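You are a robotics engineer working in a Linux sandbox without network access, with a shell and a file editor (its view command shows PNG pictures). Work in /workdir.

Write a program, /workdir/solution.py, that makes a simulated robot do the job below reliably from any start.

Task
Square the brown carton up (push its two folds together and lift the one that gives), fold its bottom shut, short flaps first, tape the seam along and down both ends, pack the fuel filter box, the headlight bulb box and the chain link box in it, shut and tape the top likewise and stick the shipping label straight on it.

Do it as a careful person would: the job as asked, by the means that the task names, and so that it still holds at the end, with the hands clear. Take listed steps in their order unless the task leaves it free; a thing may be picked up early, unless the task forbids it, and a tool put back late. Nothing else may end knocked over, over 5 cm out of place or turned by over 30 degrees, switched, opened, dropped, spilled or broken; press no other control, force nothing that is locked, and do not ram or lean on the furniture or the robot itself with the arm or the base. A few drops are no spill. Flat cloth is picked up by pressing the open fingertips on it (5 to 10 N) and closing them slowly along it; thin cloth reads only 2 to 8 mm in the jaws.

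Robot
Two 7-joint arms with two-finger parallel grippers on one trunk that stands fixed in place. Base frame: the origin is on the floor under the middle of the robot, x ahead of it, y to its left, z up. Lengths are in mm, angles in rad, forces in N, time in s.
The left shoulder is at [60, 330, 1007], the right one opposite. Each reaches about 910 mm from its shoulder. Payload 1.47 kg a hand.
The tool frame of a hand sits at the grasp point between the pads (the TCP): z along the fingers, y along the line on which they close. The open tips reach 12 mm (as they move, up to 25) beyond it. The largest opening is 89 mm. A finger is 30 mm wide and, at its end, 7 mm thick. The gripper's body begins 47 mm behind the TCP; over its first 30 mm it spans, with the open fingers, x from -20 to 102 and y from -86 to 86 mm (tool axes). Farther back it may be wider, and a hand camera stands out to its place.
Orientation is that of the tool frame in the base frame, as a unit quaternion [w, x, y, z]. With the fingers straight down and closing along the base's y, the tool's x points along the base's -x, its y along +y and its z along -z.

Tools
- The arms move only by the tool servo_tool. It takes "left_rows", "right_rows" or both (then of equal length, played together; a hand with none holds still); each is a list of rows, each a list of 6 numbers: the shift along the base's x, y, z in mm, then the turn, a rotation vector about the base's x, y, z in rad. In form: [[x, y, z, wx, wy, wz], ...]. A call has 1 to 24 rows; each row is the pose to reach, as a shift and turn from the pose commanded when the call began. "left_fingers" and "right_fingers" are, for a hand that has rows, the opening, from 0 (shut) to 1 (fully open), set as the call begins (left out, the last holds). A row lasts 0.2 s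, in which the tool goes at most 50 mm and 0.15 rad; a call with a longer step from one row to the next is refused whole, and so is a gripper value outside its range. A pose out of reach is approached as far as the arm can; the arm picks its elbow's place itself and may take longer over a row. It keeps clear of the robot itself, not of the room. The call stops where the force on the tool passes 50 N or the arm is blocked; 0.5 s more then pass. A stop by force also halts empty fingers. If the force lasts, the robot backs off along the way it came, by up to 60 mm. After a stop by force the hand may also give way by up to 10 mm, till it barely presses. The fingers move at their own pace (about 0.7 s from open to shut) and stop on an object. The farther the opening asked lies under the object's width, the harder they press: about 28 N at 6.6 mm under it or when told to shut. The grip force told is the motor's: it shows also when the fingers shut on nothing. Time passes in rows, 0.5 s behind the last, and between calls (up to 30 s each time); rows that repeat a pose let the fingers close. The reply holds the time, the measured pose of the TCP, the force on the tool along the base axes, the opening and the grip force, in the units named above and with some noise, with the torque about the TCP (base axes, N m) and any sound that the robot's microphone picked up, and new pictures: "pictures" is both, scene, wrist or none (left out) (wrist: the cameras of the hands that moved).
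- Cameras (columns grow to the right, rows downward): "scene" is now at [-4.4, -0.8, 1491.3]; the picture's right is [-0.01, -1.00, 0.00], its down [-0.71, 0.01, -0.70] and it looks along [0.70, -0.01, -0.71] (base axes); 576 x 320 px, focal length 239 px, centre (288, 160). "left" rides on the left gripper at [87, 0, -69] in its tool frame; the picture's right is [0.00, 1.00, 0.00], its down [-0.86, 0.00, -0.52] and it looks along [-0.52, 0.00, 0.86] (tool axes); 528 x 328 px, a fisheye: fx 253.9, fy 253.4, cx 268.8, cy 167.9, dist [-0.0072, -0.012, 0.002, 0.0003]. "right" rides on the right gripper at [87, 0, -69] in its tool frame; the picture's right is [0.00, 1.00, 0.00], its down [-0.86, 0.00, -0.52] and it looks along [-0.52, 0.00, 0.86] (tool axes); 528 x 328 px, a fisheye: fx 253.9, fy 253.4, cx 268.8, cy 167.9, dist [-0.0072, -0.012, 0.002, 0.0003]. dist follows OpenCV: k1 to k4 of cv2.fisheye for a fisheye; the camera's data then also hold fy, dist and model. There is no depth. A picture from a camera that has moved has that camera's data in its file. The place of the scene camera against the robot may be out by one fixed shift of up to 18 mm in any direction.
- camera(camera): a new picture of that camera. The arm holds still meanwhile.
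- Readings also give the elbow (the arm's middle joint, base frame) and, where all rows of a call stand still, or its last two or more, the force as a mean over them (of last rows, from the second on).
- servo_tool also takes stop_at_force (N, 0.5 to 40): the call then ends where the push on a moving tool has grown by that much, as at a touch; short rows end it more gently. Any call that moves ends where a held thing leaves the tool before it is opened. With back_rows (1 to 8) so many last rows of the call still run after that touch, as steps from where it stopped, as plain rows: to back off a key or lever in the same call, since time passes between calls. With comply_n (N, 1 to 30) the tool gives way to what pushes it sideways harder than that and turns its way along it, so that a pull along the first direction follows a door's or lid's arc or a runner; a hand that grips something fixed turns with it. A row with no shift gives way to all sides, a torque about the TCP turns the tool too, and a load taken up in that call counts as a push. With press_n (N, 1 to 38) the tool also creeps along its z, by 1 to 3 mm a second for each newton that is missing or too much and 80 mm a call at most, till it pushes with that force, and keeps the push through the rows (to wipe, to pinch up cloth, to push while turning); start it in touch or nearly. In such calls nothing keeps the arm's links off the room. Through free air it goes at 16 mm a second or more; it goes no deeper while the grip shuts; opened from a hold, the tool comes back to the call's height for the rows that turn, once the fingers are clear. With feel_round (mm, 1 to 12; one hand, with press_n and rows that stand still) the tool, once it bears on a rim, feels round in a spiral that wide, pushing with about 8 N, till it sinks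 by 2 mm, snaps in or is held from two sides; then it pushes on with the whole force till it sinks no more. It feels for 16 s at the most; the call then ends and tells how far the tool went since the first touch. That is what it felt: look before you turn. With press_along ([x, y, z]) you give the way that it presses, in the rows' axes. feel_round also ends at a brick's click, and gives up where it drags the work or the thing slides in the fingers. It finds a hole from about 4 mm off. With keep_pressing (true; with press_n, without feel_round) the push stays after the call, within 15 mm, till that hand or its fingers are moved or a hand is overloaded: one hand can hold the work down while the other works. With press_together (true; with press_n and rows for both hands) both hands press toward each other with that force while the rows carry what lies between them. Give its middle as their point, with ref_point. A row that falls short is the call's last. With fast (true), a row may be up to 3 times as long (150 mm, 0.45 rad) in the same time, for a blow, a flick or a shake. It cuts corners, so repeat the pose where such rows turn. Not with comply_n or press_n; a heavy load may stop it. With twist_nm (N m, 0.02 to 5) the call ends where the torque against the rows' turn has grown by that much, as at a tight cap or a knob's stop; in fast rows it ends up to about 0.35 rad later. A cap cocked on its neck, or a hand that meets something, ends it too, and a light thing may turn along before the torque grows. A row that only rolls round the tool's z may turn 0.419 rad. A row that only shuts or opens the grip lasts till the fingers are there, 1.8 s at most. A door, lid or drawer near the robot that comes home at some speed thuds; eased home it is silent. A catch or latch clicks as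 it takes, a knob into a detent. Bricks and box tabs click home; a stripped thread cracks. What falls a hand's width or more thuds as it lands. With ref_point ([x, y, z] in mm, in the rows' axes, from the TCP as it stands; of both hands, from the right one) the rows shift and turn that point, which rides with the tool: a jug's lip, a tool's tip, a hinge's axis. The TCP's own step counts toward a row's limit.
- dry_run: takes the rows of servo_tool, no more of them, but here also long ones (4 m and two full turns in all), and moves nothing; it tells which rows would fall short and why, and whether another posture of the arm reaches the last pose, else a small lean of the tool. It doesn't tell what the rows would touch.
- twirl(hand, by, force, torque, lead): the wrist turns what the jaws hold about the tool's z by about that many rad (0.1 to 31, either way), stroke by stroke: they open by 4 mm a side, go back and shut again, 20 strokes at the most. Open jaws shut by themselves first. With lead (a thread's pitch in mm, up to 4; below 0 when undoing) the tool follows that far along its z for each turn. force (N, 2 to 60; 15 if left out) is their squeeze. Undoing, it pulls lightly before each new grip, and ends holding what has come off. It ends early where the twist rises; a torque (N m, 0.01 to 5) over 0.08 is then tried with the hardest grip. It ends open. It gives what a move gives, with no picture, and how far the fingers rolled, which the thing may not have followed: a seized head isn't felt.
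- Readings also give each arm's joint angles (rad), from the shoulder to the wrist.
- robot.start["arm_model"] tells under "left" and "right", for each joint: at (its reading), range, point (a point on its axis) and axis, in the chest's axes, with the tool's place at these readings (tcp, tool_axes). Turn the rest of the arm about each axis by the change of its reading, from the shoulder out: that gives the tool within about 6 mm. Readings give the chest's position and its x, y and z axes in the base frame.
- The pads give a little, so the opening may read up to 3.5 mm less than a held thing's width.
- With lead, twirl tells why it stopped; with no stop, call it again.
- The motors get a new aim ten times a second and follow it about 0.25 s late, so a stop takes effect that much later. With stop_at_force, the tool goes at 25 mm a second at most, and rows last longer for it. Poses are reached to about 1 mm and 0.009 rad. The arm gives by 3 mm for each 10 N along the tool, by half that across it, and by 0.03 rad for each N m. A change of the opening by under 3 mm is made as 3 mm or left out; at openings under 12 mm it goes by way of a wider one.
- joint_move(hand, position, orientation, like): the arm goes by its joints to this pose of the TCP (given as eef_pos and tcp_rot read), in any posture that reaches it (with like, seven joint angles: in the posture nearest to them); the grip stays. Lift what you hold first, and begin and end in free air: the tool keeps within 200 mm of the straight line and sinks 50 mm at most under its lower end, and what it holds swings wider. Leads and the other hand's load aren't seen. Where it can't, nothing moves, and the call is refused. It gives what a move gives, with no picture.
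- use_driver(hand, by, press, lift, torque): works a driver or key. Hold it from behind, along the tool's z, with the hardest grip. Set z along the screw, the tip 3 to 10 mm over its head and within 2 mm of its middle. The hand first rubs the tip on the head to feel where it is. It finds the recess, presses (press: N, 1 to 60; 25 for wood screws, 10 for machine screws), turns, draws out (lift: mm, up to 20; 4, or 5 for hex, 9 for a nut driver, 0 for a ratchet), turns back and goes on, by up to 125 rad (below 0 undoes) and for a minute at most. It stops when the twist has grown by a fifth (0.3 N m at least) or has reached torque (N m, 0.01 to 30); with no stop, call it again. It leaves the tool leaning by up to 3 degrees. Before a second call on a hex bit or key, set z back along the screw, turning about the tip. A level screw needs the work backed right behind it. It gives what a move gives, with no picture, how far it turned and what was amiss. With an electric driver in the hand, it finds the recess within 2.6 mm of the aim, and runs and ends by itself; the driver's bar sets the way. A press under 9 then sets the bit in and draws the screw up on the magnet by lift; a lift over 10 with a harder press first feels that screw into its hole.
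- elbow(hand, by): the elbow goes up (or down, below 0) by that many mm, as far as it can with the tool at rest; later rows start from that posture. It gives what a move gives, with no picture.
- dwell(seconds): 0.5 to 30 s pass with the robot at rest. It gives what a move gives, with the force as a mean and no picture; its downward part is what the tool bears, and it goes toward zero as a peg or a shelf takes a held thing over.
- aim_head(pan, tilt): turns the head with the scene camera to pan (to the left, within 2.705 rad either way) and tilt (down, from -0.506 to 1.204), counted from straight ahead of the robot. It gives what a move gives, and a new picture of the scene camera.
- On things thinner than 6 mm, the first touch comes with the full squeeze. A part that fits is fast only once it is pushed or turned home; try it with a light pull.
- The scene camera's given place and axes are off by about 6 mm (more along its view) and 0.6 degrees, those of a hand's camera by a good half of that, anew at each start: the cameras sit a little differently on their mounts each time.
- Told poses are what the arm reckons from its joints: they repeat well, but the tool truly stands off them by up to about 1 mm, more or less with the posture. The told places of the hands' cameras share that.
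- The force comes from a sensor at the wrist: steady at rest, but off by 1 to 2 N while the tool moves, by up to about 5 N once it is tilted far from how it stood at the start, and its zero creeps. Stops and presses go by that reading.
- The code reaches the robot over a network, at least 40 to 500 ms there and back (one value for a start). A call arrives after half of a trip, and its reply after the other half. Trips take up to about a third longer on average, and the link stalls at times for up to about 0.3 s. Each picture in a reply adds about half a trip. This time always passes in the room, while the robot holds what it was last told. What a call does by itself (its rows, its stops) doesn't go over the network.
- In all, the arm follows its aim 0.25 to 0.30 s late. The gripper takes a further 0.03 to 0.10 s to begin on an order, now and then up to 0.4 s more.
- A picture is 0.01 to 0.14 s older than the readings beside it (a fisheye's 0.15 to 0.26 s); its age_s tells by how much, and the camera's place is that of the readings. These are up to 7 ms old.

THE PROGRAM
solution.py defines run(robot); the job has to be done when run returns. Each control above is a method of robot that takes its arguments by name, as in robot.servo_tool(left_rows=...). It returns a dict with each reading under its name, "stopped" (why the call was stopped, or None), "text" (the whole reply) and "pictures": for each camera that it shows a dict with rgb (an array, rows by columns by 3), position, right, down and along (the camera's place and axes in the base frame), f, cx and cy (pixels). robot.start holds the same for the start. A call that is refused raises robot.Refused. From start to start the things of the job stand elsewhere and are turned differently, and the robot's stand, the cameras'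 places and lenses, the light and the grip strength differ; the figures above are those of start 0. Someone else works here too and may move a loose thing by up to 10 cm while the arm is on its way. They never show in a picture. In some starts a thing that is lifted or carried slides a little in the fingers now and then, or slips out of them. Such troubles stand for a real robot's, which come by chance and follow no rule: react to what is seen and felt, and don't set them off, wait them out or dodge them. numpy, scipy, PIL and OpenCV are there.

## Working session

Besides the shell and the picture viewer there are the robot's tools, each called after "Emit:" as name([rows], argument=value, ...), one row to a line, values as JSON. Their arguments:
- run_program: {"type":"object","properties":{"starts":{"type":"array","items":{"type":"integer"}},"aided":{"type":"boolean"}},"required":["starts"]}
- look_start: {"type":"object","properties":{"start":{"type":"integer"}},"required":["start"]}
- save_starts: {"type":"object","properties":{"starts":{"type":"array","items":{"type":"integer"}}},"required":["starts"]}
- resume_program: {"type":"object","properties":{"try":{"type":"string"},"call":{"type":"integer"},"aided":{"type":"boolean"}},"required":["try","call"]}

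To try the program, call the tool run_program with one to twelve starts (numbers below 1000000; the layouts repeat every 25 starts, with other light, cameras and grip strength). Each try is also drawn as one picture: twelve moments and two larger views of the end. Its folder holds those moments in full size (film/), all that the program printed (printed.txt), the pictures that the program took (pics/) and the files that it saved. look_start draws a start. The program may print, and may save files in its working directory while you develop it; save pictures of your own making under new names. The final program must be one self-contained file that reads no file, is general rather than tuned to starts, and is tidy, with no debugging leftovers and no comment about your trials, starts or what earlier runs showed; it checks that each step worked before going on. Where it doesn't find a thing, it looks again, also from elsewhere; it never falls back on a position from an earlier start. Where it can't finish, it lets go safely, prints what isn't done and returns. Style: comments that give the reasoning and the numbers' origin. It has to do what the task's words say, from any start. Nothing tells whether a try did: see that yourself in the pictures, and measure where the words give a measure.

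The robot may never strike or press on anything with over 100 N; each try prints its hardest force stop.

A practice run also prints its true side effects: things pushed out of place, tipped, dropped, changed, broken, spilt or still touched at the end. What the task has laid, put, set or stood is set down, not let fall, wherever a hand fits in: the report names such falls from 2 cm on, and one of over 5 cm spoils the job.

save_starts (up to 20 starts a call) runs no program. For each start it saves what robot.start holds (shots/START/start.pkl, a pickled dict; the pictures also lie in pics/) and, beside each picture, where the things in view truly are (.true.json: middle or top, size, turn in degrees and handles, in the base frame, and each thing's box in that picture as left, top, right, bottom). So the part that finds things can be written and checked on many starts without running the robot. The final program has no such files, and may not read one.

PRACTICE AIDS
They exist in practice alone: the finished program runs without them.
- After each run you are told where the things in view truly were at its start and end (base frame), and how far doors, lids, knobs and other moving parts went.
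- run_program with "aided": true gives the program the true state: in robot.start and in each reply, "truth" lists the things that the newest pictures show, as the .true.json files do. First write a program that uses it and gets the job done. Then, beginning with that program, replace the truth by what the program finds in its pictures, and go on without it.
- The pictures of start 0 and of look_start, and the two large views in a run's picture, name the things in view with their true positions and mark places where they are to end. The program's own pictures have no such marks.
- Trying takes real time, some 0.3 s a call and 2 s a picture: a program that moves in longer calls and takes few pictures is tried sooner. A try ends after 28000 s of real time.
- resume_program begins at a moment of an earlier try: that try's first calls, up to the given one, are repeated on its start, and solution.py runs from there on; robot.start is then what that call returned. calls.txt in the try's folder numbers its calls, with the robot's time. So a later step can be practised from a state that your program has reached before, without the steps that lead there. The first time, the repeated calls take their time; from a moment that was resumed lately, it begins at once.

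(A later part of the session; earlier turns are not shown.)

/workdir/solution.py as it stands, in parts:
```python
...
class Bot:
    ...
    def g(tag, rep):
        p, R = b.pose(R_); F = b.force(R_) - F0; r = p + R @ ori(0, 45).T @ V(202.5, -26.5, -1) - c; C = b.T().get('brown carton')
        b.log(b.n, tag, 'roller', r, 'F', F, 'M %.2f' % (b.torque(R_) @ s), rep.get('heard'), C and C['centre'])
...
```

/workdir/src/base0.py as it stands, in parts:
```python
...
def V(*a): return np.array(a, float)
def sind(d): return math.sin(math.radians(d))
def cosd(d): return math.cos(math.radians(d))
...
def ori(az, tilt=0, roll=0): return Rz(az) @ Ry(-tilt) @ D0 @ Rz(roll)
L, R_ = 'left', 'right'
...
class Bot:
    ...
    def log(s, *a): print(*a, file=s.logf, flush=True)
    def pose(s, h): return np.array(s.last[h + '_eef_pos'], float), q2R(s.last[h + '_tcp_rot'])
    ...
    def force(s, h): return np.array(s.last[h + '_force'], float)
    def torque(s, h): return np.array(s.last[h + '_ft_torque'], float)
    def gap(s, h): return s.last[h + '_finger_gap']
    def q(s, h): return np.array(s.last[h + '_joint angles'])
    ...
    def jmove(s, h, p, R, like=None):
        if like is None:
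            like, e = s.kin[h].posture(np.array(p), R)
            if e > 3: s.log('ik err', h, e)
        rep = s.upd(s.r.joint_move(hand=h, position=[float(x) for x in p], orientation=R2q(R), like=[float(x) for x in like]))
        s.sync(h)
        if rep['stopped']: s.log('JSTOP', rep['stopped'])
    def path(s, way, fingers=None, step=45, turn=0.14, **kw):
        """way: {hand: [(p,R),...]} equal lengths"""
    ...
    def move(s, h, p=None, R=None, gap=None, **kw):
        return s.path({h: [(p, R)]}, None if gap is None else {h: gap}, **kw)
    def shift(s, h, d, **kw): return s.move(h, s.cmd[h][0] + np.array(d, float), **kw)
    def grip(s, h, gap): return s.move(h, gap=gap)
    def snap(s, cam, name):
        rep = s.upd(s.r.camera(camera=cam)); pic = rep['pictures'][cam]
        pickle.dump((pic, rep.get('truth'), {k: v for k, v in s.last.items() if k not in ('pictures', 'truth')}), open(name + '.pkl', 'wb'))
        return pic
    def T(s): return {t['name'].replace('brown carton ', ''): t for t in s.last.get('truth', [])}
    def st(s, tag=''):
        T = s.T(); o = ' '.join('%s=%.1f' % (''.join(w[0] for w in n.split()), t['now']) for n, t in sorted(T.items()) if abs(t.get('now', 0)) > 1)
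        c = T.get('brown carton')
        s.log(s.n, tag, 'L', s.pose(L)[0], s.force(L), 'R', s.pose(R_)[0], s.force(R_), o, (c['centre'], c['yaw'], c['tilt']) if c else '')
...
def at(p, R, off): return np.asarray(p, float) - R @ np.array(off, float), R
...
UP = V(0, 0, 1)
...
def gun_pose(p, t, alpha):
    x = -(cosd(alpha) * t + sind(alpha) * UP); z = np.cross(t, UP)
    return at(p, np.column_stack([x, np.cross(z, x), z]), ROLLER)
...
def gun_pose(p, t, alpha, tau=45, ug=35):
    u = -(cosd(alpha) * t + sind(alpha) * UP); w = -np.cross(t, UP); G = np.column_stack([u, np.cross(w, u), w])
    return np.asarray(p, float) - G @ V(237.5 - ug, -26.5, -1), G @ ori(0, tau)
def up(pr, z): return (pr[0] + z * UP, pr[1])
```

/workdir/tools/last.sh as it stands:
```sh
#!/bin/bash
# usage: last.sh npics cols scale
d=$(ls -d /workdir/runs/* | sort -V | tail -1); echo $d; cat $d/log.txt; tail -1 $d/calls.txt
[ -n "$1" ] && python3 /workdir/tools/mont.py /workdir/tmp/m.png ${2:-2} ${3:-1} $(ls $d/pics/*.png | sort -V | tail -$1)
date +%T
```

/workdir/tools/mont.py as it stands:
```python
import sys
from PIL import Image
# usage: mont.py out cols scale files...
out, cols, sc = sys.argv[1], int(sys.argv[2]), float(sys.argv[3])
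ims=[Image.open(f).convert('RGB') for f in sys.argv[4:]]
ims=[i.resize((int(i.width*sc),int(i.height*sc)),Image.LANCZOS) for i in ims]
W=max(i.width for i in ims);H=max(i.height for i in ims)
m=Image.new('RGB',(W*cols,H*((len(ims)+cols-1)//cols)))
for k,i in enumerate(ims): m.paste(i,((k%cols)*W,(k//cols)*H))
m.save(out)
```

Emit:
resume_program(try="021_start2", call=130, aided=true)

```text
start 2: the program ran to its end; ended at 365 s after 21 calls; force stops 0; side effects: lot gun is still touched; picture: runs/024_start2/film.png
truly, at the start (base frame, mm): brown carton middle [550.0, -185.0, 802.0], turned -90.0 degrees; fuel filter box middle [477.0, 179.0, 822.0], turned -147.0 degrees; brown carton inside top [508.0, -185.0, 878.0], turned -90.0 degrees; headlight bulb box middle [433.0, 63.0, 820.0], turned -59.0 degrees; chain link box middle [627.0, 164.0, 814.0], turned -51.0 degrees; shipping label middle [622.0, 40.0, 875.0], turned -90.0 degrees; brown carton left bottom flap middle [468.0, -155.0, 808.0], turned to 0.0 degrees (shut 90.0, open 0.0); brown carton front bottom flap middle [464.0, -185.0, 802.0], turned to 0.0 degrees (shut 90.0, open 0.0); brown carton back bottom flap middle [464.0, -335.0, 811.0], turned to 0.0 degrees (shut 90.0, open 0.0); brown carton left wall middle [550.0, -155.0, 808.0], turned to 2.0 degrees (shut 90.0, open 0.0); brown carton back wall middle [550.0, -335.0, 811.0], turned to 178.0 degrees (shut 90.0, open 0.0); brown carton left top flap middle [632.0, -155.0, 808.0], turned to 0.0 degrees (shut 90.0, open 0.0); label stand middle [640.0, 40.0, 837.0], turned -90.0 degrees; brown carton front top flap middle [636.0, -185.0, 802.0], turned to 0.0 degrees (shut 90.0, open 0.0); brown carton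 back top flap middle [636.0, -335.0, 811.0], turned to 0.0 degrees (shut 90.0, open 0.0)
truly, at the end (base frame, mm): brown carton middle [415.0, -188.0, 924.0], turned -89.0 degrees; fuel filter box middle [477.0, 179.0, 822.0], turned -147.0 degrees; brown carton inside top [492.0, -187.0, 966.0], turned -89.0 degrees; headlight bulb box middle [433.0, 63.0, 820.0], turned -59.0 degrees; chain link box middle [627.0, 164.0, 814.0], turned -51.0 degrees; shipping label middle [622.0, 40.0, 875.0], turned -90.0 degrees; red tape gun middle [484.0, 42.0, 1072.0], turned -103.0 degrees; brown carton left wall middle [489.0, -82.0, 924.0], turned to 88.0 degrees (shut 90.0, open 0.0); brown carton left bottom flap middle [489.0, -120.0, 968.0], turned to 89.7 degrees (shut 90.0, open 0.0); brown carton left top flap middle [489.0, -83.0, 842.0], turned to 1.0 degrees (shut 90.0, open 0.0); brown carton front bottom flap middle [453.0, -188.0, 973.0], turned to 89.2 degrees (shut 90.0, open 0.0); brown carton front top flap middle [416.0, -188.0, 838.0], turned to 1.6 degrees (shut 90.0, open 0.0); brown carton back bottom flap middle [531.0, -191.0, 973.0], turned to 89.2 degrees (shut 90.0, open 0.0); brown carton back top flap middle [569.0, -190.0, 838.0], turned to -0.3 degrees (shut 90.0, open 0.0); label stand middle [640.0, 40.0, 837.0], turned -90.0 degrees
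truly, parts that move: brown carton left bottom flap turns from 90 (shut) to 0 (open) degrees: 0 at the start, 0 to 89.7 on the way, 89.7 at the end; brown carton front bottom flap turns from 90 (shut) to 0 (open) degrees: 0 at the start, 0 to 89.2 on the way, 89.2 at the end; brown carton back bottom flap turns from 90 (shut) to 0 (open) degrees: 0 at the start, 0 to 89.3 on the way, 89.2 at the end; brown carton left wall turns from 90 (shut) to 0 (open) degrees: 2 at the start, 2 to 88 on the way, 88 at the end; brown carton back wall turns from 90 (shut) to 0 (open) degrees: 178 at the start, 92 to 178 on the way, 92 at the end; brown carton left top flap turns from 90 (shut) to 0 (open) degrees: 0 at the start, 0 to 1.1 on the way, 1 at the end; brown carton front top flap turns from 90 (shut) to 0 (open) degrees: 0 at the start, 0 to 5 on the way, 1.6 at the end; brown carton back top flap turns from 90 (shut) to 0 (open) degrees: 0 at the start, -0.3 to 0 on the way, -0.3 at the end
```

```bash
cd /workdir && tools/last.sh 3 3 1 | cut -c1-260
```

```text
/workdir/runs/024_start2
4  L [381.7 -18.9 933.1] [-0.3  0.3  0.1] R [ 489.4 -229.2 1191.9] [-1.6 -0.7  4.2] bbf=88.9 bw=92.0 fbf=89.1 lbf=89.7 lw=88.0 rbf=89.7 rw=88.0 ([417.0, -187.0, 924.0], -89.0, 90)
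5 80 roller [  0.3 -10.3  64.9] F [-0.4 -0.4 10.4] M -0.02 rip [417.0, -187.0, 924.0]
6 70 roller [ 0.1 17.7 66. ] F [-0.5 -0.6 10.7] M -0.41 rip, rip [417.0, -187.0, 924.0]
7 55 roller [-1.  45.7 67.5] F [-0.1  0.5  9.5] M -0.63 rip [417.0, -187.0, 924.0]
8 40 roller [-0.9 76.  68.3] F [0.2 1.1 7.3] M -0.59 rip, rip [417.0, -187.0, 924.0]
9 40 roller [-1.8 94.6 68.4] F [-0.3  0.2  8. ] M -0.70 rip [417.0, -186.0, 925.0]
10 40 roller [ -1.5 103.2  68. ] F [-0.8  0.4  8.5] M -0.69 None [418.0, -181.0, 929.0]
12 40 roller [ -1.3 108.2  67.5] F [-0.5  1.3 11.2] M -1.06 None [418.0, -178.0, 931.0]
13 40 roller [ -0.9 110.1  66. ] F [-0.1  1.3 13.6] M -1.53 None [418.0, -178.0, 931.0]
14 40 roller [  1.1 109.5  60.2] F [ 0.2  0.9 14.3] M -1.65 None [417.0, -182.0, 927.0]
15 40 roller [  0.9 108.2  47.4] F [ 0.2  2.8 15.8] M -1.79 None [417.0, -187.0, 924.0]
16 40 roller [  0.5 104.8  33.5] F [ 0.2  2.7 16.5] M -2.03 rip [417.0, -187.0, 924.0]
17 40 roller [  3.2 100.6  18.3] F [ 2.4  1.7 15.3] M -2.11 rip [411.0, -187.0, 924.0]
18 40 roller [-0.8 97.6  3. ] F [ 0.9  1.9 14.9] M -2.16 None [411.0, -187.0, 924.0]
20 40 roller [  0.3 150.4  26.3] F [0.3 1.2 0.5] M 0.38 snap [415.0, -188.0, 924.0]
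151 365.1 s camera
00:56:28
```

View /workdir/tmp/m.png

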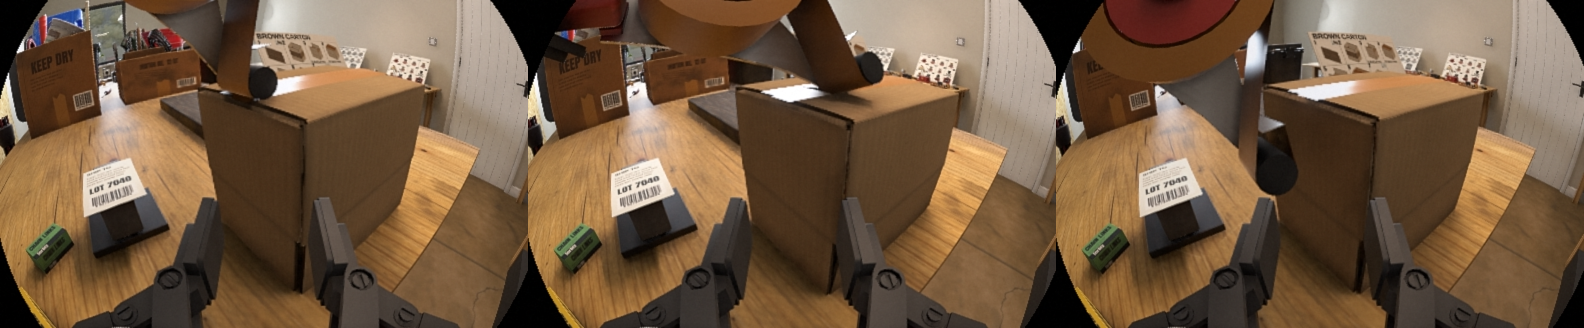

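```bash
cd /workdir
cat > src/e16.py <<'EOF'
def run(robot):
    b = Bot(robot)
    c = V(494, -188, 924); t = V(0, 1, 0); s = V(1, 0, 0)
    def F0(a): return V(-0.9, -0.9, -3) + V(0.3, 1.2, 0.5) * (100 - a) / 60
    def go(ss, z, a, **kw):
        rep = b.move(R_, *gun_pose(c - 2.5 * s + ss * t + z * UP, t, a), **kw)
        p, R = b.pose(R_); F = b.force(R_) - F0(a); G = R @ ori(0, 45).T; r = p + G @ V(202.5, -26.5, -3.5) - c; T = b.T(); C = T.get('brown carton'); g = T.get('red tape gun')
        ang = tr = 0
        if g:
            d = G.T @ (V(*g['centre']) - V(*g['handles'][0])); ang = math.degrees(math.atan2(d[1], d[0])); tr = G.T @ (V(*g['handles'][0]) - p)
        b.log(b.n, 'cmd %.1f %.1f %d' % (ss, z, a), 'roller', r, 'F', F, 'M %.2f' % (b.torque(R_) @ s), 'ang %.1f' % ang, tr, rep.get('heard'), C and C['centre'], b.force(L))
        return F
    b.shift(L, [0, 10, 30], step=10); b.shift(L, [-70, 0, 0])
    RL = ori(-45, 65); hold = at(c + V(-55, 10, 51.5), RL, [-15, 0, 24.5])
    b.path({L: [up(hold, 25)]}, {L: 0}); b.path({L: [up(hold, -9)]}, step=5); b.st('hold')
    b.snap('scene', 'a'); b.st()
    dz = 0
    for ss, a in ((-10, 85), (10, 78), (30, 70), (50, 60), (70, 50), (85, 40), (95, 40), (104, 40)):
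        F = go(ss, 64 + dz, a, step=6); dz += (F[2] - 4) * (0.25 + 1.0 * cosd(a) ** 2)
    for a in (22, 45, 68, 90):
        F = go(108.5 + (12.5 + dz) * sind(a), 51.5 + (12.5 + dz) * cosd(a), 40, step=4); dz += (F[1] * sind(a) + F[2] * cosd(a) - 3.5) * 0.7
    for z in (42, 32, 22, 12, 2, -8, -18):
        F = go(121 + dz, z, 40, step=4); dz += (F[1] - 3.5) * 0.8
    b.snap('scene', 'c')
    go(140, -10, 40, step=6); go(180, 20, 50, step=6); go(200, 60, 60, step=6); go(100, 160, 70); go(-200, 160, 90)
    b.shift(L, [0, 0, 50]); b.move(L, V(440, 60, 1000), ori(-80, 75)); b.snap(L, 'd')
    b.snap('scene', 'e')
EOF
cat src/base0.py src/e16.py > solution.py
```

```text
(no output)
```

Emit:
resume_program(try="021_start2", call=130, aided=true)

```text
start 2: the program ran to its end; ended at 383 s after 34 calls; force stops 0; side effects: lot gun is still touched; picture: runs/025_start2/film.png
truly, at the start (base frame, mm): brown carton middle [550.0, -185.0, 802.0], turned -90.0 degrees; fuel filter box middle [477.0, 179.0, 822.0], turned -147.0 degrees; brown carton inside top [508.0, -185.0, 878.0], turned -90.0 degrees; headlight bulb box middle [433.0, 63.0, 820.0], turned -59.0 degrees; chain link box middle [627.0, 164.0, 814.0], turned -51.0 degrees; shipping label middle [622.0, 40.0, 875.0], turned -90.0 degrees; brown carton left bottom flap middle [468.0, -155.0, 808.0], turned to 0.0 degrees (shut 90.0, open 0.0); brown carton front bottom flap middle [464.0, -185.0, 802.0], turned to 0.0 degrees (shut 90.0, open 0.0); brown carton back bottom flap middle [464.0, -335.0, 811.0], turned to 0.0 degrees (shut 90.0, open 0.0); brown carton left wall middle [550.0, -155.0, 808.0], turned to 2.0 degrees (shut 90.0, open 0.0); brown carton back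 wall middle [550.0, -335.0, 811.0], turned to 178.0 degrees (shut 90.0, open 0.0); brown carton left top flap middle [632.0, -155.0, 808.0], turned to 0.0 degrees (shut 90.0, open 0.0); label stand middle [640.0, 40.0, 837.0], turned -90.0 degrees; brown carton front top flap middle [636.0, -185.0, 802.0], turned to 0.0 degrees (shut 90.0, open 0.0); brown carton back top flap middle [636.0, -335.0, 811.0], turned to 0.0 degrees (shut 90.0, open 0.0)
truly, at the end (base frame, mm): brown carton middle [418.0, -187.0, 924.0], turned -89.0 degrees; fuel filter box middle [477.0, 179.0, 822.0], turned -147.0 degrees; brown carton inside top [495.0, -185.0, 966.0], turned -89.0 degrees; headlight bulb box middle [433.0, 63.0, 820.0], turned -59.0 degrees; chain link box middle [627.0, 164.0, 814.0], turned -51.0 degrees; shipping label middle [622.0, 40.0, 875.0], turned -90.0 degrees; red tape gun middle [495.0, -432.0, 1221.0], turned 94.0 degrees; brown carton left wall middle [493.0, -81.0, 924.0], turned to 88.0 degrees (shut 90.0, open 0.0); brown carton left bottom flap middle [492.0, -119.0, 968.0], turned to 89.7 degrees (shut 90.0, open 0.0); brown carton left top flap middle [493.0, -82.0, 842.0], turned to 1.0 degrees (shut 90.0, open 0.0); brown carton front bottom flap middle [456.0, -186.0, 973.0], turned to 89.3 degrees (shut 90.0, open 0.0); label stand middle [640.0, 40.0, 837.0], turned -90.0 degrees; brown carton back bottom flap middle [533.0, -190.0, 973.0], turned to 88.8 degrees (shut 90.0, open 0.0); brown carton back wall middle [572.0, -189.0, 924.0], turned to 92.0 degrees (shut 90.0, open 0.0); brown carton front top flap middle [418.0, -187.0, 838.0], turned to -0.2 degrees (shut 90.0, open 0.0); brown carton right bottom flap middle [497.0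, -256.0, 968.0], turned to 89.7 degrees (shut 90.0, open 0.0)
truly, parts that move: brown carton left bottom flap turns from 90 (shut) to 0 (open) degrees: 0 at the start, 0 to 89.7 on the way, 89.7 at the end; brown carton front bottom flap turns from 90 (shut) to 0 (open) degrees: 0 at the start, 0 to 89.3 on the way, 89.3 at the end; brown carton back bottom flap turns from 90 (shut) to 0 (open) degrees: 0 at the start, 0 to 89 on the way, 88.8 at the end; brown carton left wall turns from 90 (shut) to 0 (open) degrees: 2 at the start, 2 to 88 on the way, 88 at the end; brown carton back wall turns from 90 (shut) to 0 (open) degrees: 178 at the start, 92 to 178 on the way, 92 at the end; brown carton left top flap turns from 90 (shut) to 0 (open) degrees: 0 at the start, 0 to 1.1 on the way, 1 at the end; brown carton front top flap turns from 90 (shut) to 0 (open) degrees: 0 at the start, -1.2 to 0.2 on the way, -0.2 at the end; brown carton back top flap turns from 90 (shut) to 0 (open) degrees: 0 at the start, 0 to 0 on the way, 0 at the end
```

```bash
cd /workdir && tools/last.sh 4 2 1.3 | cut -c1-260
```

```text
/workdir/runs/025_start2
4 hold L [ 428.  -167.8  997.1] [-1.3  1.3 14.3] R [ 489.5 -229.2 1191.9] [-0.5 -0.9  3.8] bbf=88.9 bw=92.0 fbf=89.1 ftf=-1.1 lbf=89.7 lw=88.0 rbf=89.7 rw=88.0 ([419.0, -187.0, 924.0], -89.0, 90)
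5  L [ 428.  -167.8  997.1] [-1.3  1.3 14.3] R [ 489.5 -229.2 1191.9] [-0.5 -0.9  3.8] bbf=88.9 bw=92.0 fbf=89.2 ftf=-1.1 lbf=89.7 rbf=89.7 rw=88.0 ([419.0, -187.0, 924.0], -89.0, 90)
6 cmd -10.0 64.0 85 roller [ 0.6 -8.9 64.1] F [ 0.3 -0.6  8.5] M 0.06 ang 10.8 [-32.   -0.1  -3.9] rip [419.0, -187.0, 924.0] [-1.3  0.8 14.3]
7 cmd 10.0 65.2 78 roller [-0.5  9.8 65.1] F [ 0.2 -0.7  7.6] M -0.05 ang 10.7 [-31.2  -0.3  -3.7] rip [419.0, -187.0, 924.0] [-1.1  1.1 14.6]
8 cmd 30.0 66.2 70 roller [ 0.1 28.4 66. ] F [-0.2 -0.5  7.5] M -0.21 ang 10.6 [-31.2  -0.3  -3.5] rip [419.0, -187.0, 924.0] [-1.   1.  14.2]
9 cmd 50.0 67.5 60 roller [ 0.1 47.  67.2] F [-0.4 -0.6  6.7] M -0.34 ang 10.7 [-31.3  -0.7  -3.4] rip [419.0, -187.0, 924.0] [-1.2  1.1 14.5]
10 cmd 70.0 68.8 50 roller [-0.9 68.2 68.3] F [-0.2 -0.4  4.5] M -0.19 ang 10.9 [-30.7  -1.4  -3.8] rip [419.0, -187.0, 924.0] [-1.4  1.1 14.6]
11 cmd 85.0 69.2 40 roller [-1.  83.4 68.8] F [-0.2  0.2  3.9] M -0.10 ang 10.9 [-31.4  -1.   -4.1] rip [419.0, -187.0, 924.0] [-1.5  1.3 14.5]
12 cmd 95.0 69.1 40 roller [-0.8 94.2 69.1] F [-0.5 -0.2  3.8] M -0.10 ang 10.7 [-30.7  -1.3  -3.9] None [419.0, -187.0, 924.0] [-1.1  0.9 14.6]
13 cmd 104.0 68.9 40 roller [ -1.4 102.1  68.6] F [-0.7 -0.2  3.9] M -0.17 ang 10.2 [-31.1  -0.8  -3.6] rip [419.0, -187.0, 924.0] [-0.8  1.1 14.4]
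14 cmd 115.0 67.6 40 roller [ -0.9 114.9  64.8] F [-0.1 -0.4  0.3] M 0.43 ang 10.8 [-31.2  -1.1  -3.5] None [419.0, -187.0, 924.0] [-0.9  1.  14.5]
15 cmd 119.1 62.1 40 roller [ -0.9 118.9  59.4] F [-0.4  0.1 -0.2] M 0.42 ang 10.6 [-31.4  -1.2  -3.6] None [419.0, -187.0, 924.0] [-1.   1.1 14.6]
16 cmd 120.1 56.2 40 roller [ -0.6 120.1  53.6] F [-0.6 -0.1  0. ] M 0.45 ang 10.7 [-31.1  -1.4  -4.2] None [419.0, -187.0, 924.0] [-1.2  1.  14.4]
17 cmd 118.5 51.5 40 roller [ -0.3 118.1  48.8] F [-0.4  0.1  0. ] M 0.44 ang 10.7 [-31.6  -0.8  -3.9] None [419.0, -187.0, 924.0] [-1.1  1.2 14.6]
18 cmd 116.1 42.0 40 roller [ -0.7 117.1  39.2] F [-0.6  1.2 -0.1] M 0.60 ang 10.9 [-30.8  -1.5  -3.7] None [419.0, -187.0, 924.0] [-0.8  1.2 14.4]
19 cmd 114.2 32.0 40 roller [ -0.8 116.   28.1] F [-0.3  2.5  0.1] M 0.76 ang 10.7 [-30.9  -1.2  -3.5] None [419.0, -187.0, 924.0] [-1.2  1.1 14.3]
20 cmd 113.4 22.0 40 roller [ -0.7 116.1  18.1] F [-0.3  2.7  0.4] M 0.85 ang 10.0 [-30.8  -0.6  -3.6] None [419.0, -187.0, 924.0] [-1.1  0.7 14.5]
21 cmd 112.8 12.0 40 roller [ -0.6 115.6   7.5] F [-0.2  2.9  0.4] M 0.91 ang 9.5 [-31.5  -0.2  -3.7] None [419.0, -187.0, 924.0] [-1.1  0.7 14.3]
22 cmd 112.3 2.0 40 roller [ -0.7 115.7  -2.3] F [-0.1  3.3  0.3] M 0.95 ang 10.1 [-30.6  -0.2  -3.7] None [419.0, -187.0, 924.0] [-0.9  1.  14.4]
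23 cmd 112.2 -8.0 40 roller [ -0.9 115.5 -12.6] F [-0.3  3.6  0.3] M 0.95 ang 9.6 [-31.   -0.3  -3.7] None [419.0, -187.0, 924.0] [-1.1  0.9 14.5]
24 cmd 112.2 -18.0 40 roller [ -1.2 115.7 -22.4] F [-0.3  2.9 -0.3] M 0.90 ang 9.6 [-30.7  -0.1  -2.8] None [419.0, -187.0, 924.0] [-0.9  0.7 14.2]
26 cmd 140.0 -10.0 40 roller [ -1.1 139.8 -12.7] F [-0.2 -0.2 -0.1] M 0.47 ang 10.2 [-30.9  -0.9  -3.9] None [419.0, -187.0, 924.0] [-1.   0.6 14.4]
27 cmd 180.0 20.0 50 roller [  0.3 179.5  17.2] F [-0.   0.  -0.4] M 0.38 ang 9.6 [-31.    0.   -3.8] None [419.0, -187.0, 924.0] [-0.7  0.7 14.6]
28 cmd 200.0 60.0 60 roller [ -0.3 199.4  57.6] F [ 0.1  0.3 -0.1] M 0.32 ang 10.3 [-30.8  -0.3  -3.9] snap [419.0, -187.0, 924.0] [-1.   0.6 14.4]
29 cmd 100.0 160.0 70 roller [ -0.6  97.9 155.6] F [-0.1  0.3 -0.8] M 0.23 ang 9.6 [-31.3   0.9  -3.4] None [419.0, -187.0, 924.0] [-1.5  1.2 14.7]
30 cmd -200.0 160.0 90 roller [  -1.1 -200.9  156.2] F [-0.2  0.4 -0.1] M 0.13 ang 9.4 [-32.2   1.5  -3.6] None [419.0, -187.0, 924.0] [-1.5  1.3 14.4]
164 383.2 s camera
01:00:18
```

View /workdir/tmp/m.png

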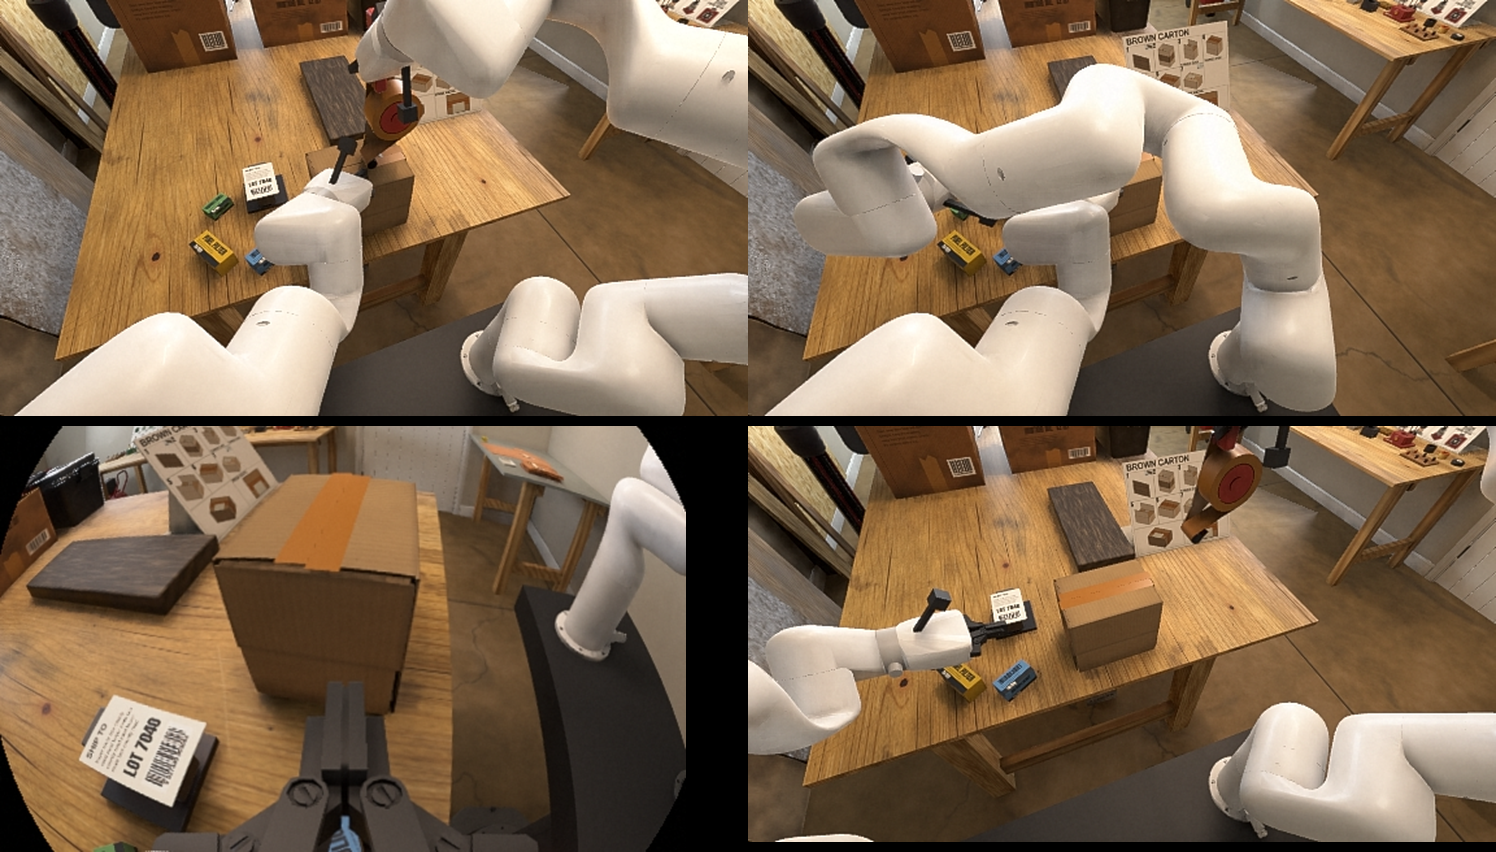

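```bash
cd /workdir && sed -i 's/G @ V(237.5 - ug, -26.5, -1)/G @ V(237 - ug, -33, -3.5)/' src/base0.py && cat > src/e16.py <<'EOF'
def run(robot):
    b = Bot(robot)
    c = V(494, -188, 924); t = V(0, 1, 0); s = V(1, 0, 0)
    def F0(a): return V(-0.9, -0.9, -3) + V(0.3, 1.2, 0.5) * (100 - a) / 60
    def go(ss, z, a, **kw):
        rep = b.move(R_, *gun_pose(c + ss * t + (z + 3) * UP, t, a), **kw)
        p, R = b.pose(R_); F = b.force(R_) - F0(a); G = R @ ori(0, 45).T; r = p + G @ V(202, -33, -3.5) - c; T = b.T(); C = T.get('brown carton'); g = T.get('red tape gun')
        b.log(b.n, 'cmd %.1f %.1f %d' % (ss, z, a), 'roller', r, 'F', F, 'M %.2f' % (b.torque(R_) @ s), rep.get('heard'), C and C['centre'])
        return F
    b.shift(L, [0, 10, 30], step=10); b.shift(L, [-70, 0, 0])
    RL = ori(-45, 65); hold = at(c + V(-55, 10, 51.5), RL, [-15, 0, 24.5])
    b.path({L: [up(hold, 25)]}, {L: 0}); b.path({L: [up(hold, -9)]}, step=5)
    dz = 0
    for ss, a in ((10, 78), (50, 60), (85, 40), (104, 40)):
        F = go(ss, 63 + dz, a, step=6); dz += (F[2] - 4.5) * (0.25 + 1.0 * cosd(a) ** 2)
    for a in (0, 15, 30, 45, 60, 75, 90):
        F = go(108.5 + (11.5 + dz) * sind(a), 51.5 + (11.5 + dz) * cosd(a), 40, step=4); dz += (F[1] * sind(a) + F[2] * cosd(a) - 4) * 0.5
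    for z in (46, 40, 32, 22, 12, 2, -8, -18, -28, -38):
        F = go(120 + dz, z, 40, step=4); dz += (F[1] - 4) * 0.8
    go(140, -10, 40, step=6); go(180, 20, 50, step=6); go(200, 60, 60, step=6); go(100, 160, 70); go(-200, 160, 90)
    b.shift(L, [0, 0, 50]); b.move(L, V(440, 60, 1000), ori(-80, 75)); b.snap(L, 'd')
EOF
cat src/base0.py src/e16.py > solution.py
```

```text
(no output)
```

Emit:
resume_program(try="021_start2", call=130, aided=true)

```text
start 2: the program ran to its end; ended at 387 s after 33 calls; force stops 0; side effects: lot gun is still touched; picture: runs/026_start2/film.png
truly, at the start (base frame, mm): brown carton middle [550.0, -185.0, 802.0], turned -90.0 degrees; fuel filter box middle [477.0, 179.0, 822.0], turned -147.0 degrees; brown carton inside top [508.0, -185.0, 878.0], turned -90.0 degrees; headlight bulb box middle [433.0, 63.0, 820.0], turned -59.0 degrees; chain link box middle [627.0, 164.0, 814.0], turned -51.0 degrees; shipping label middle [622.0, 40.0, 875.0], turned -90.0 degrees; brown carton left bottom flap middle [468.0, -155.0, 808.0], turned to 0.0 degrees (shut 90.0, open 0.0); brown carton front bottom flap middle [464.0, -185.0, 802.0], turned to 0.0 degrees (shut 90.0, open 0.0); brown carton back bottom flap middle [464.0, -335.0, 811.0], turned to 0.0 degrees (shut 90.0, open 0.0); brown carton left wall middle [550.0, -155.0, 808.0], turned to 2.0 degrees (shut 90.0, open 0.0); brown carton back wall middle [550.0, -335.0, 811.0], turned to 178.0 degrees (shut 90.0, open 0.0); brown carton left top flap middle [632.0, -155.0, 808.0], turned to 0.0 degrees (shut 90.0, open 0.0); label stand middle [640.0, 40.0, 837.0], turned -90.0 degrees; brown carton front top flap middle [636.0, -185.0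, 802.0], turned to 0.0 degrees (shut 90.0, open 0.0); brown carton back top flap middle [636.0, -335.0, 811.0], turned to 0.0 degrees (shut 90.0, open 0.0)
truly, at the end (base frame, mm): brown carton middle [418.0, -187.0, 924.0], turned -89.0 degrees; fuel filter box middle [477.0, 179.0, 822.0], turned -147.0 degrees; brown carton inside top [495.0, -186.0, 966.0], turned -89.0 degrees; headlight bulb box middle [433.0, 63.0, 820.0], turned -59.0 degrees; chain link box middle [627.0, 164.0, 814.0], turned -51.0 degrees; shipping label middle [622.0, 40.0, 875.0], turned -90.0 degrees; red tape gun middle [495.0, -437.0, 1224.0], turned 61.0 degrees; brown carton left wall middle [493.0, -81.0, 924.0], turned to 88.0 degrees (shut 90.0, open 0.0); brown carton left bottom flap middle [492.0, -119.0, 968.0], turned to 89.7 degrees (shut 90.0, open 0.0); brown carton left top flap middle [493.0, -82.0, 842.0], turned to 1.0 degrees (shut 90.0, open 0.0); brown carton front bottom flap middle [456.0, -186.0, 973.0], turned to 89.3 degrees (shut 90.0, open 0.0); label stand middle [640.0, 40.0, 837.0], turned -90.0 degrees; brown carton back bottom flap middle [533.0, -190.0, 973.0], turned to 88.8 degrees (shut 90.0, open 0.0); brown carton back wall middle [572.0, -189.0, 924.0], turned to 92.0 degrees (shut 90.0, open 0.0); brown carton front top flap middle [418.0, -187.0, 838.0], turned to -0.2 degrees (shut 90.0, open 0.0); brown carton right bottom flap middle [497.0, -257.0, 968.0], turned to 89.7 degrees (shut 90.0, open 0.0)
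truly, parts that move: brown carton left bottom flap turns from 90 (shut) to 0 (open) degrees: 0 at the start, 0 to 89.7 on the way, 89.7 at the end; brown carton front bottom flap turns from 90 (shut) to 0 (open) degrees: 0 at the start, 0 to 89.3 on the way, 89.3 at the end; brown carton back bottom flap turns from 90 (shut) to 0 (open) degrees: 0 at the start, 0 to 89 on the way, 88.8 at the end; brown carton left wall turns from 90 (shut) to 0 (open) degrees: 2 at the start, 2 to 88 on the way, 88 at the end; brown carton back wall turns from 90 (shut) to 0 (open) degrees: 178 at the start, 92 to 178 on the way, 92 at the end; brown carton left top flap turns from 90 (shut) to 0 (open) degrees: 0 at the start, 0 to 1.1 on the way, 1 at the end; brown carton front top flap turns from 90 (shut) to 0 (open) degrees: 0 at the start, -1.2 to 0.2 on the way, -0.2 at the end; brown carton back top flap turns from 90 (shut) to 0 (open) degrees: 0 at the start, 0 to 0 on the way, 0 at the end
```

```bash
cd /workdir && tools/last.sh 1 1 1.5 | cut -c1-260
```

```text
/workdir/runs/026_start2
5 cmd 10.0 63.0 78 roller [ 0.2  9.8 64.2] F [ 0.4 -0.4  6.5] M 0.03 rip, rip [419.0, -187.0, 924.0]
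6 cmd 50.0 63.6 60 roller [-0.9 49.9 64.5] F [0.2 0.3 4.7] M -0.04 rip, rip [419.0, -187.0, 924.0]
7 cmd 85.0 63.7 40 roller [-0.8 85.  64.2] F [-0.3 -0.1  2.6] M 0.17 rip, rip [419.0, -187.0, 924.0]
8 cmd 104.0 62.1 40 roller [ -0.6 102.5  64.1] F [-0.6 -0.4  3.7] M -0.09 None [419.0, -187.0, 924.0]
9 cmd 108.5 61.4 40 roller [ -0.8 106.6  63.9] F [-0.5 -0.2  4.5] M -0.24 rip [419.0, -187.0, 924.0]
10 cmd 111.1 61.3 40 roller [ -0.5 113.5  61.3] F [-0.7  2.3  3.3] M 0.35 None [419.0, -187.0, 924.0]
11 cmd 113.5 60.2 40 roller [ -1.  116.1  58.8] F [-0.4  1.5  0.7] M 0.53 None [419.0, -187.0, 924.0]
12 cmd 114.7 57.7 40 roller [ -0.2 117.1  55.6] F [-0.4  0.5 -0.4] M 0.52 None [419.0, -187.0, 924.0]
13 cmd 114.4 54.9 40 roller [ -0.5 116.9  55.7] F [-0.1  3.2  2.5] M 0.55 None [419.0, -187.0, 924.0]
14 cmd 115.0 53.3 40 roller [ -0.4 116.8  55.6] F [0.  3.7 4.3] M 0.37 None [419.0, -187.0, 924.0]
15 cmd 115.6 51.5 40 roller [ -0.3 116.7  55.6] F [0.1 3.8 5.4] M 0.29 None [419.0, -187.0, 924.0]
16 cmd 115.5 46.0 40 roller [ -0.8 120.   44.5] F [-0.3  3.   0.1] M 0.98 rip [419.0, -187.0, 924.0]
17 cmd 114.7 40.0 40 roller [ -0.9 119.8  38. ] F [-0.2  4.   0.2] M 1.00 None [419.0, -187.0, 924.0]
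18 cmd 114.7 32.0 40 roller [ -0.4 120.1  29.8] F [-0.3  4.   0.2] M 1.00 rip [419.0, -187.0, 924.0]
19 cmd 114.7 22.0 40 roller [ -0.9 120.   20.4] F [0.2 4.2 0.3] M 1.00 None [419.0, -187.0, 924.0]
20 cmd 114.9 12.0 40 roller [ -0.7 120.   10.9] F [-0.2  3.6  0.1] M 0.99 rip [419.0, -187.0, 924.0]
21 cmd 114.6 2.0 40 roller [ -0.8 119.8   0.8] F [0.1 4.  0.3] M 0.98 None [419.0, -187.0, 924.0]
22 cmd 114.6 -8.0 40 roller [ -0.8 119.7  -9.7] F [-0.4  3.5  0.7] M 1.09 None [419.0, -187.0, 924.0]
23 cmd 114.2 -18.0 40 roller [ -0.5 120.1 -19.4] F [-0.5  3.8  0.2] M 1.00 None [419.0, -187.0, 924.0]
24 cmd 114.0 -28.0 40 roller [ -0.4 120.3 -29.7] F [-0.3  3.6  0.2] M 1.03 None [419.0, -187.0, 924.0]
25 cmd 113.7 -38.0 40 roller [ -1.2 119.7 -39.7] F [-0.5  4.7  0.7] M 1.15 None [419.0, -187.0, 924.0]
26 cmd 140.0 -10.0 40 roller [  0.2 139.7 -10.2] F [-0.4  0.   0. ] M 0.45 None [419.0, -187.0, 924.0]
27 cmd 180.0 20.0 50 roller [ -0.  179.6  20.4] F [-0.3  0.  -0.2] M 0.38 None [419.0, -187.0, 924.0]
28 cmd 200.0 60.0 60 roller [ -0.7 199.8  59.8] F [-0.2  0.2 -0.1] M 0.32 snap [419.0, -187.0, 924.0]
29 cmd 100.0 160.0 70 roller [ -0.3  99.5 159.8] F [-0.2  0.1 -0.2] M 0.27 None [419.0, -187.0, 924.0]
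30 cmd -200.0 160.0 90 roller [  -0.1 -200.9  159.6] F [-0.3  0.4 -0.4] M 0.12 None [419.0, -187.0, 924.0]
163 386.6 s camera
01:03:29
```

View /workdir/tmp/m.png

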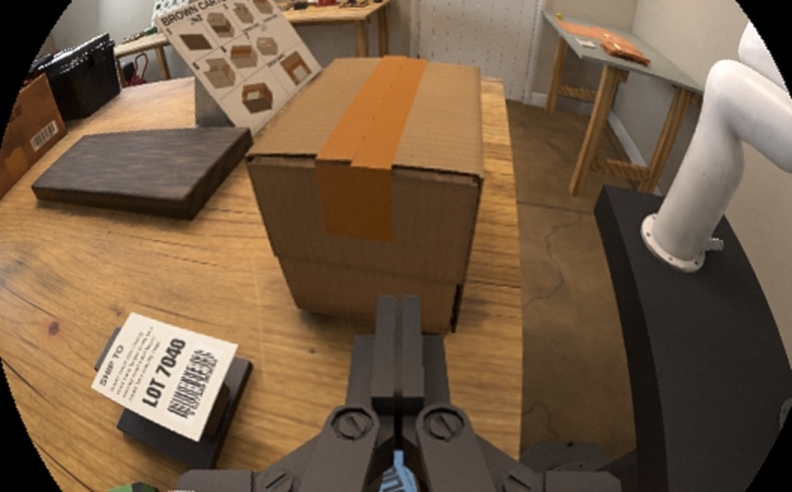

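```bash
cd /workdir
cat > src/e17.py <<'EOF'
def run(robot):
    b = Bot(robot)
    c = V(494, -188, 924); t = V(0, 1, 0); s = V(1, 0, 0)
    b.cmd[R_] = gun_pose(c + 114.6 * t + 5 * UP, t, 40)
    def F0(a): return V(-0.9, -0.9, -3) + V(0.3, 1.2, 0.5) * (100 - a) / 60
    def go(ss, z, a, **kw):
        rep = b.move(R_, *gun_pose(c + ss * t + (z + 3) * UP, t, a), **kw)
        p, R = b.pose(R_); F = b.force(R_) - F0(a); G = R @ ori(0, 45).T; r = p + G @ V(202, -33, -3.5) - c; T = b.T(); C = T.get('brown carton'); g = T.get('red tape gun')
        b.log(b.n, 'cmd %.1f %.1f %d' % (ss, z, a), 'roller', r, 'F', F, 'M %.2f' % (b.torque(R_) @ s), rep.get('heard'), C and C['centre'])
        return F
    for a in (44, 48, 52, 56, 60, 65, 70, 75, 80): go(114.6 + max(0, a - 56) * .8, 0, a)
    go(140, 0, 70, step=6); go(180, 20, 70, step=6); go(200, 60, 70, step=6)
EOF
cat src/base0.py src/e17.py > solution.py
```

```text
(no output)
```

Emit:
resume_program(try="026_start2", call=151, aided=true)

```text
start 2: the program ran to its end; ended at 380 s after 12 calls; force stops 0; side effects: lot carton front bottom is still touched; lot gun is still touched; picture: runs/027_start2/film.png
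truly, at the start (base frame, mm): brown carton middle [550.0, -185.0, 802.0], turned -90.0 degrees; fuel filter box middle [477.0, 179.0, 822.0], turned -147.0 degrees; brown carton inside top [508.0, -185.0, 878.0], turned -90.0 degrees; headlight bulb box middle [433.0, 63.0, 820.0], turned -59.0 degrees; chain link box middle [627.0, 164.0, 814.0], turned -51.0 degrees; shipping label middle [622.0, 40.0, 875.0], turned -90.0 degrees; brown carton left bottom flap middle [468.0, -155.0, 808.0], turned to 0.0 degrees (shut 90.0, open 0.0); brown carton front bottom flap middle [464.0, -185.0, 802.0], turned to 0.0 degrees (shut 90.0, open 0.0); brown carton back bottom flap middle [464.0, -335.0, 811.0], turned to 0.0 degrees (shut 90.0, open 0.0); brown carton left wall middle [550.0, -155.0, 808.0], turned to 2.0 degrees (shut 90.0, open 0.0); brown carton back wall middle [550.0, -335.0, 811.0], turned to 178.0 degrees (shut 90.0, open 0.0); brown carton left top flap middle [632.0, -155.0, 808.0], turned to 0.0 degrees (shut 90.0, open 0.0); label stand middle [640.0, 40.0, 837.0], turned -90.0 degrees; brown carton front top flap middle [636.0, -185.0, 802.0], turned to 0.0 degrees (shut 90.0, open 0.0); brown carton back top flap middle [636.0, -335.0, 811.0], turned to 0.0 degrees (shut 90.0, open 0.0)
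truly, at the end (base frame, mm): brown carton middle [419.0, -187.0, 924.0], turned -89.0 degrees; fuel filter box middle [477.0, 179.0, 822.0], turned -147.0 degrees; brown carton inside top [496.0, -186.0, 966.0], turned -89.0 degrees; headlight bulb box middle [433.0, 63.0, 820.0], turned -59.0 degrees; chain link box middle [627.0, 164.0, 814.0], turned -51.0 degrees; shipping label middle [622.0, 40.0, 875.0], turned -90.0 degrees; brown carton front bottom flap middle [457.0, -187.0, 973.0], turned to 89.3 degrees (shut 90.0, open 0.0); brown carton left bottom flap middle [493.0, -120.0, 968.0], turned to 89.7 degrees (shut 90.0, open 0.0); red tape gun middle [495.0, 13.0, 1132.0], turned -91.0 degrees; brown carton back bottom flap middle [535.0, -190.0, 973.0], turned to 88.8 degrees (shut 90.0, open 0.0); brown carton left wall middle [494.0, -82.0, 924.0], turned to 88.0 degrees (shut 90.0, open 0.0); brown carton front top flap middle [418.0, -187.0, 838.0], turned to -0.9 degrees (shut 90.0, open 0.0); brown carton right wall middle [498.0, -295.0, 924.0], turned to 88.0 degrees (shut 90.0, open 0.0); brown carton back wall middle [573.0, -189.0, 924.0], turned to 92.0 degrees (shut 90.0, open 0.0); brown carton left top flap middle [494.0, -82.0, 841.0], turned to 1.0 degrees (shut 90.0, open 0.0); label stand middle [640.0, 40.0, 837.0], turned -90.0 degrees
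truly, parts that move: brown carton left bottom flap turns from 90 (shut) to 0 (open) degrees: 0 at the start, 0 to 89.7 on the way, 89.7 at the end; brown carton front bottom flap turns from 90 (shut) to 0 (open) degrees: 0 at the start, 0 to 89.3 on the way, 89.3 at the end; brown carton back bottom flap turns from 90 (shut) to 0 (open) degrees: 0 at the start, 0 to 89 on the way, 88.8 at the end; brown carton left wall turns from 90 (shut) to 0 (open) degrees: 2 at the start, 2 to 88 on the way, 88 at the end; brown carton back wall turns from 90 (shut) to 0 (open) degrees: 178 at the start, 92 to 178 on the way, 92 at the end; brown carton left top flap turns from 90 (shut) to 0 (open) degrees: 0 at the start, 0 to 1.1 on the way, 1 at the end; brown carton front top flap turns from 90 (shut) to 0 (open) degrees: 0 at the start, -1.2 to 0.2 on the way, -0.9 at the end; brown carton back top flap turns from 90 (shut) to 0 (open) degrees: 0 at the start, 0 to 0 on the way, 0 at the end
```

```bash
cd /workdir && tools/last.sh | cut -c1-260
```

```text
/workdir/runs/027_start2
1 cmd 114.6 0.0 44 roller [  0.1 119.7  -2.1] F [-0.4  3.5 -0.6] M 1.03 None [419.0, -187.0, 924.0]
2 cmd 114.6 0.0 48 roller [ -0.2 119.9  -1.3] F [-0.2  4.6 -0.5] M 0.98 snap [419.0, -187.0, 924.0]
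3 cmd 114.6 0.0 52 roller [ -0.6 122.   -0.9] F [-0.2  4.7  0.9] M 1.05 None [419.0, -187.0, 924.0]
4 cmd 114.6 0.0 56 roller [ -0.3 122.8  -1.1] F [0.4 5.1 0.6] M 1.15 None [419.0, -187.0, 924.0]
5 cmd 117.8 0.0 60 roller [ -0.6 124.2   1.5] F [0.2 5.8 3. ] M 0.83 None [419.0, -187.0, 924.0]
6 cmd 121.8 0.0 65 roller [ -0.4 128.1   3.2] F [-0.6  6.1  4.1] M 0.80 None [419.0, -187.0, 924.0]
7 cmd 125.8 0.0 70 roller [ -0.2 134.    4.4] F [-0.6  6.6  5.5] M 0.81 None [419.0, -187.0, 924.0]
8 cmd 129.8 0.0 75 roller [ -0.5 138.    6.2] F [0.1 7.2 7.4] M 0.87 None [419.0, -187.0, 924.0]
9 cmd 133.8 0.0 80 roller [  0.4 143.    8.7] F [-0.7  7.  10.1] M 0.91 None [419.0, -187.0, 924.0]
10 cmd 140.0 0.0 70 roller [ -0.7 137.9  -0.5] F [-0.4  0.2  0. ] M 0.29 None [419.0, -187.0, 924.0]
11 cmd 180.0 20.0 70 roller [ -0.8 179.7  19.6] F [-0.2  0.2 -0.2] M 0.27 None [419.0, -187.0, 924.0]
12 cmd 200.0 60.0 70 roller [ -0.8 199.1  60. ] F [-0.4  0.2 -0. ] M 0.26 None [419.0, -187.0, 924.0]
163 380.3 s servo_tool
01:06:48
```

```bash
cd /workdir
cat > src/e18.py <<'EOF'
def run(robot):
    b = Bot(robot)
    d = V(cosd(10), sind(10), 0); h = V(470, -609, 829) + 35 * d
    R = ori(10, 45)
    b.move(R_, h + V(-50, 0, 320), R, step=25, turn=0.1)
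    b.move(R_, h + V(0, 0, 25), R); b.log(b.force(R_), b.torque(R_))
    b.move(R_, h + V(0, 0, 0), R, step=3, stop_at_force=3); b.log(b.pose(R_)[0], b.force(R_), b.torque(R_))
    b.grip(R_, 60); b.shift(R_, [0, 0, 300])
    RR = ori(75, 65)
    b.move(R_, V(560, -130, 1040), RR, gap=89)
    RR = ori(85, 70)
    b.move(R_, V(600, -100, 1020), RR); b.snap(R_, 'a')
    RL = ori(0, 75, 90)
    e = V(565, 40, 875)
    b.jmove(L, *at(e + V(-40, 0, 100), RL, [0, 0, 25])); b.log(b.q(L))
    b.move(L, *at(e + V(-20, 0, 3), RL, [0, 0, 25]), gap=24, step=15); b.st(); b.snap(L, 'b')
    b.move(L, *at(e + V(18, 0, -2), RL, [0, 0, 25]), step=8); b.st()
    lab = lambda: b.log(b.T().get('shipping label'), b.last.get('heard'), b.gap(L), b.force(L))
    b.snap(R_, 'c'); lab()
    b.grip(L, 0); lab()
    b.shift(L, [0, 0, 15], step=3); lab(); b.snap(R_, 'd')
    b.shift(L, [0, 0, 40], step=5); lab(); b.snap(R_, 'e'); b.snap(L, 'f')
EOF
cat src/base0.py src/e18.py > solution.py
```

```text
(no output)
```

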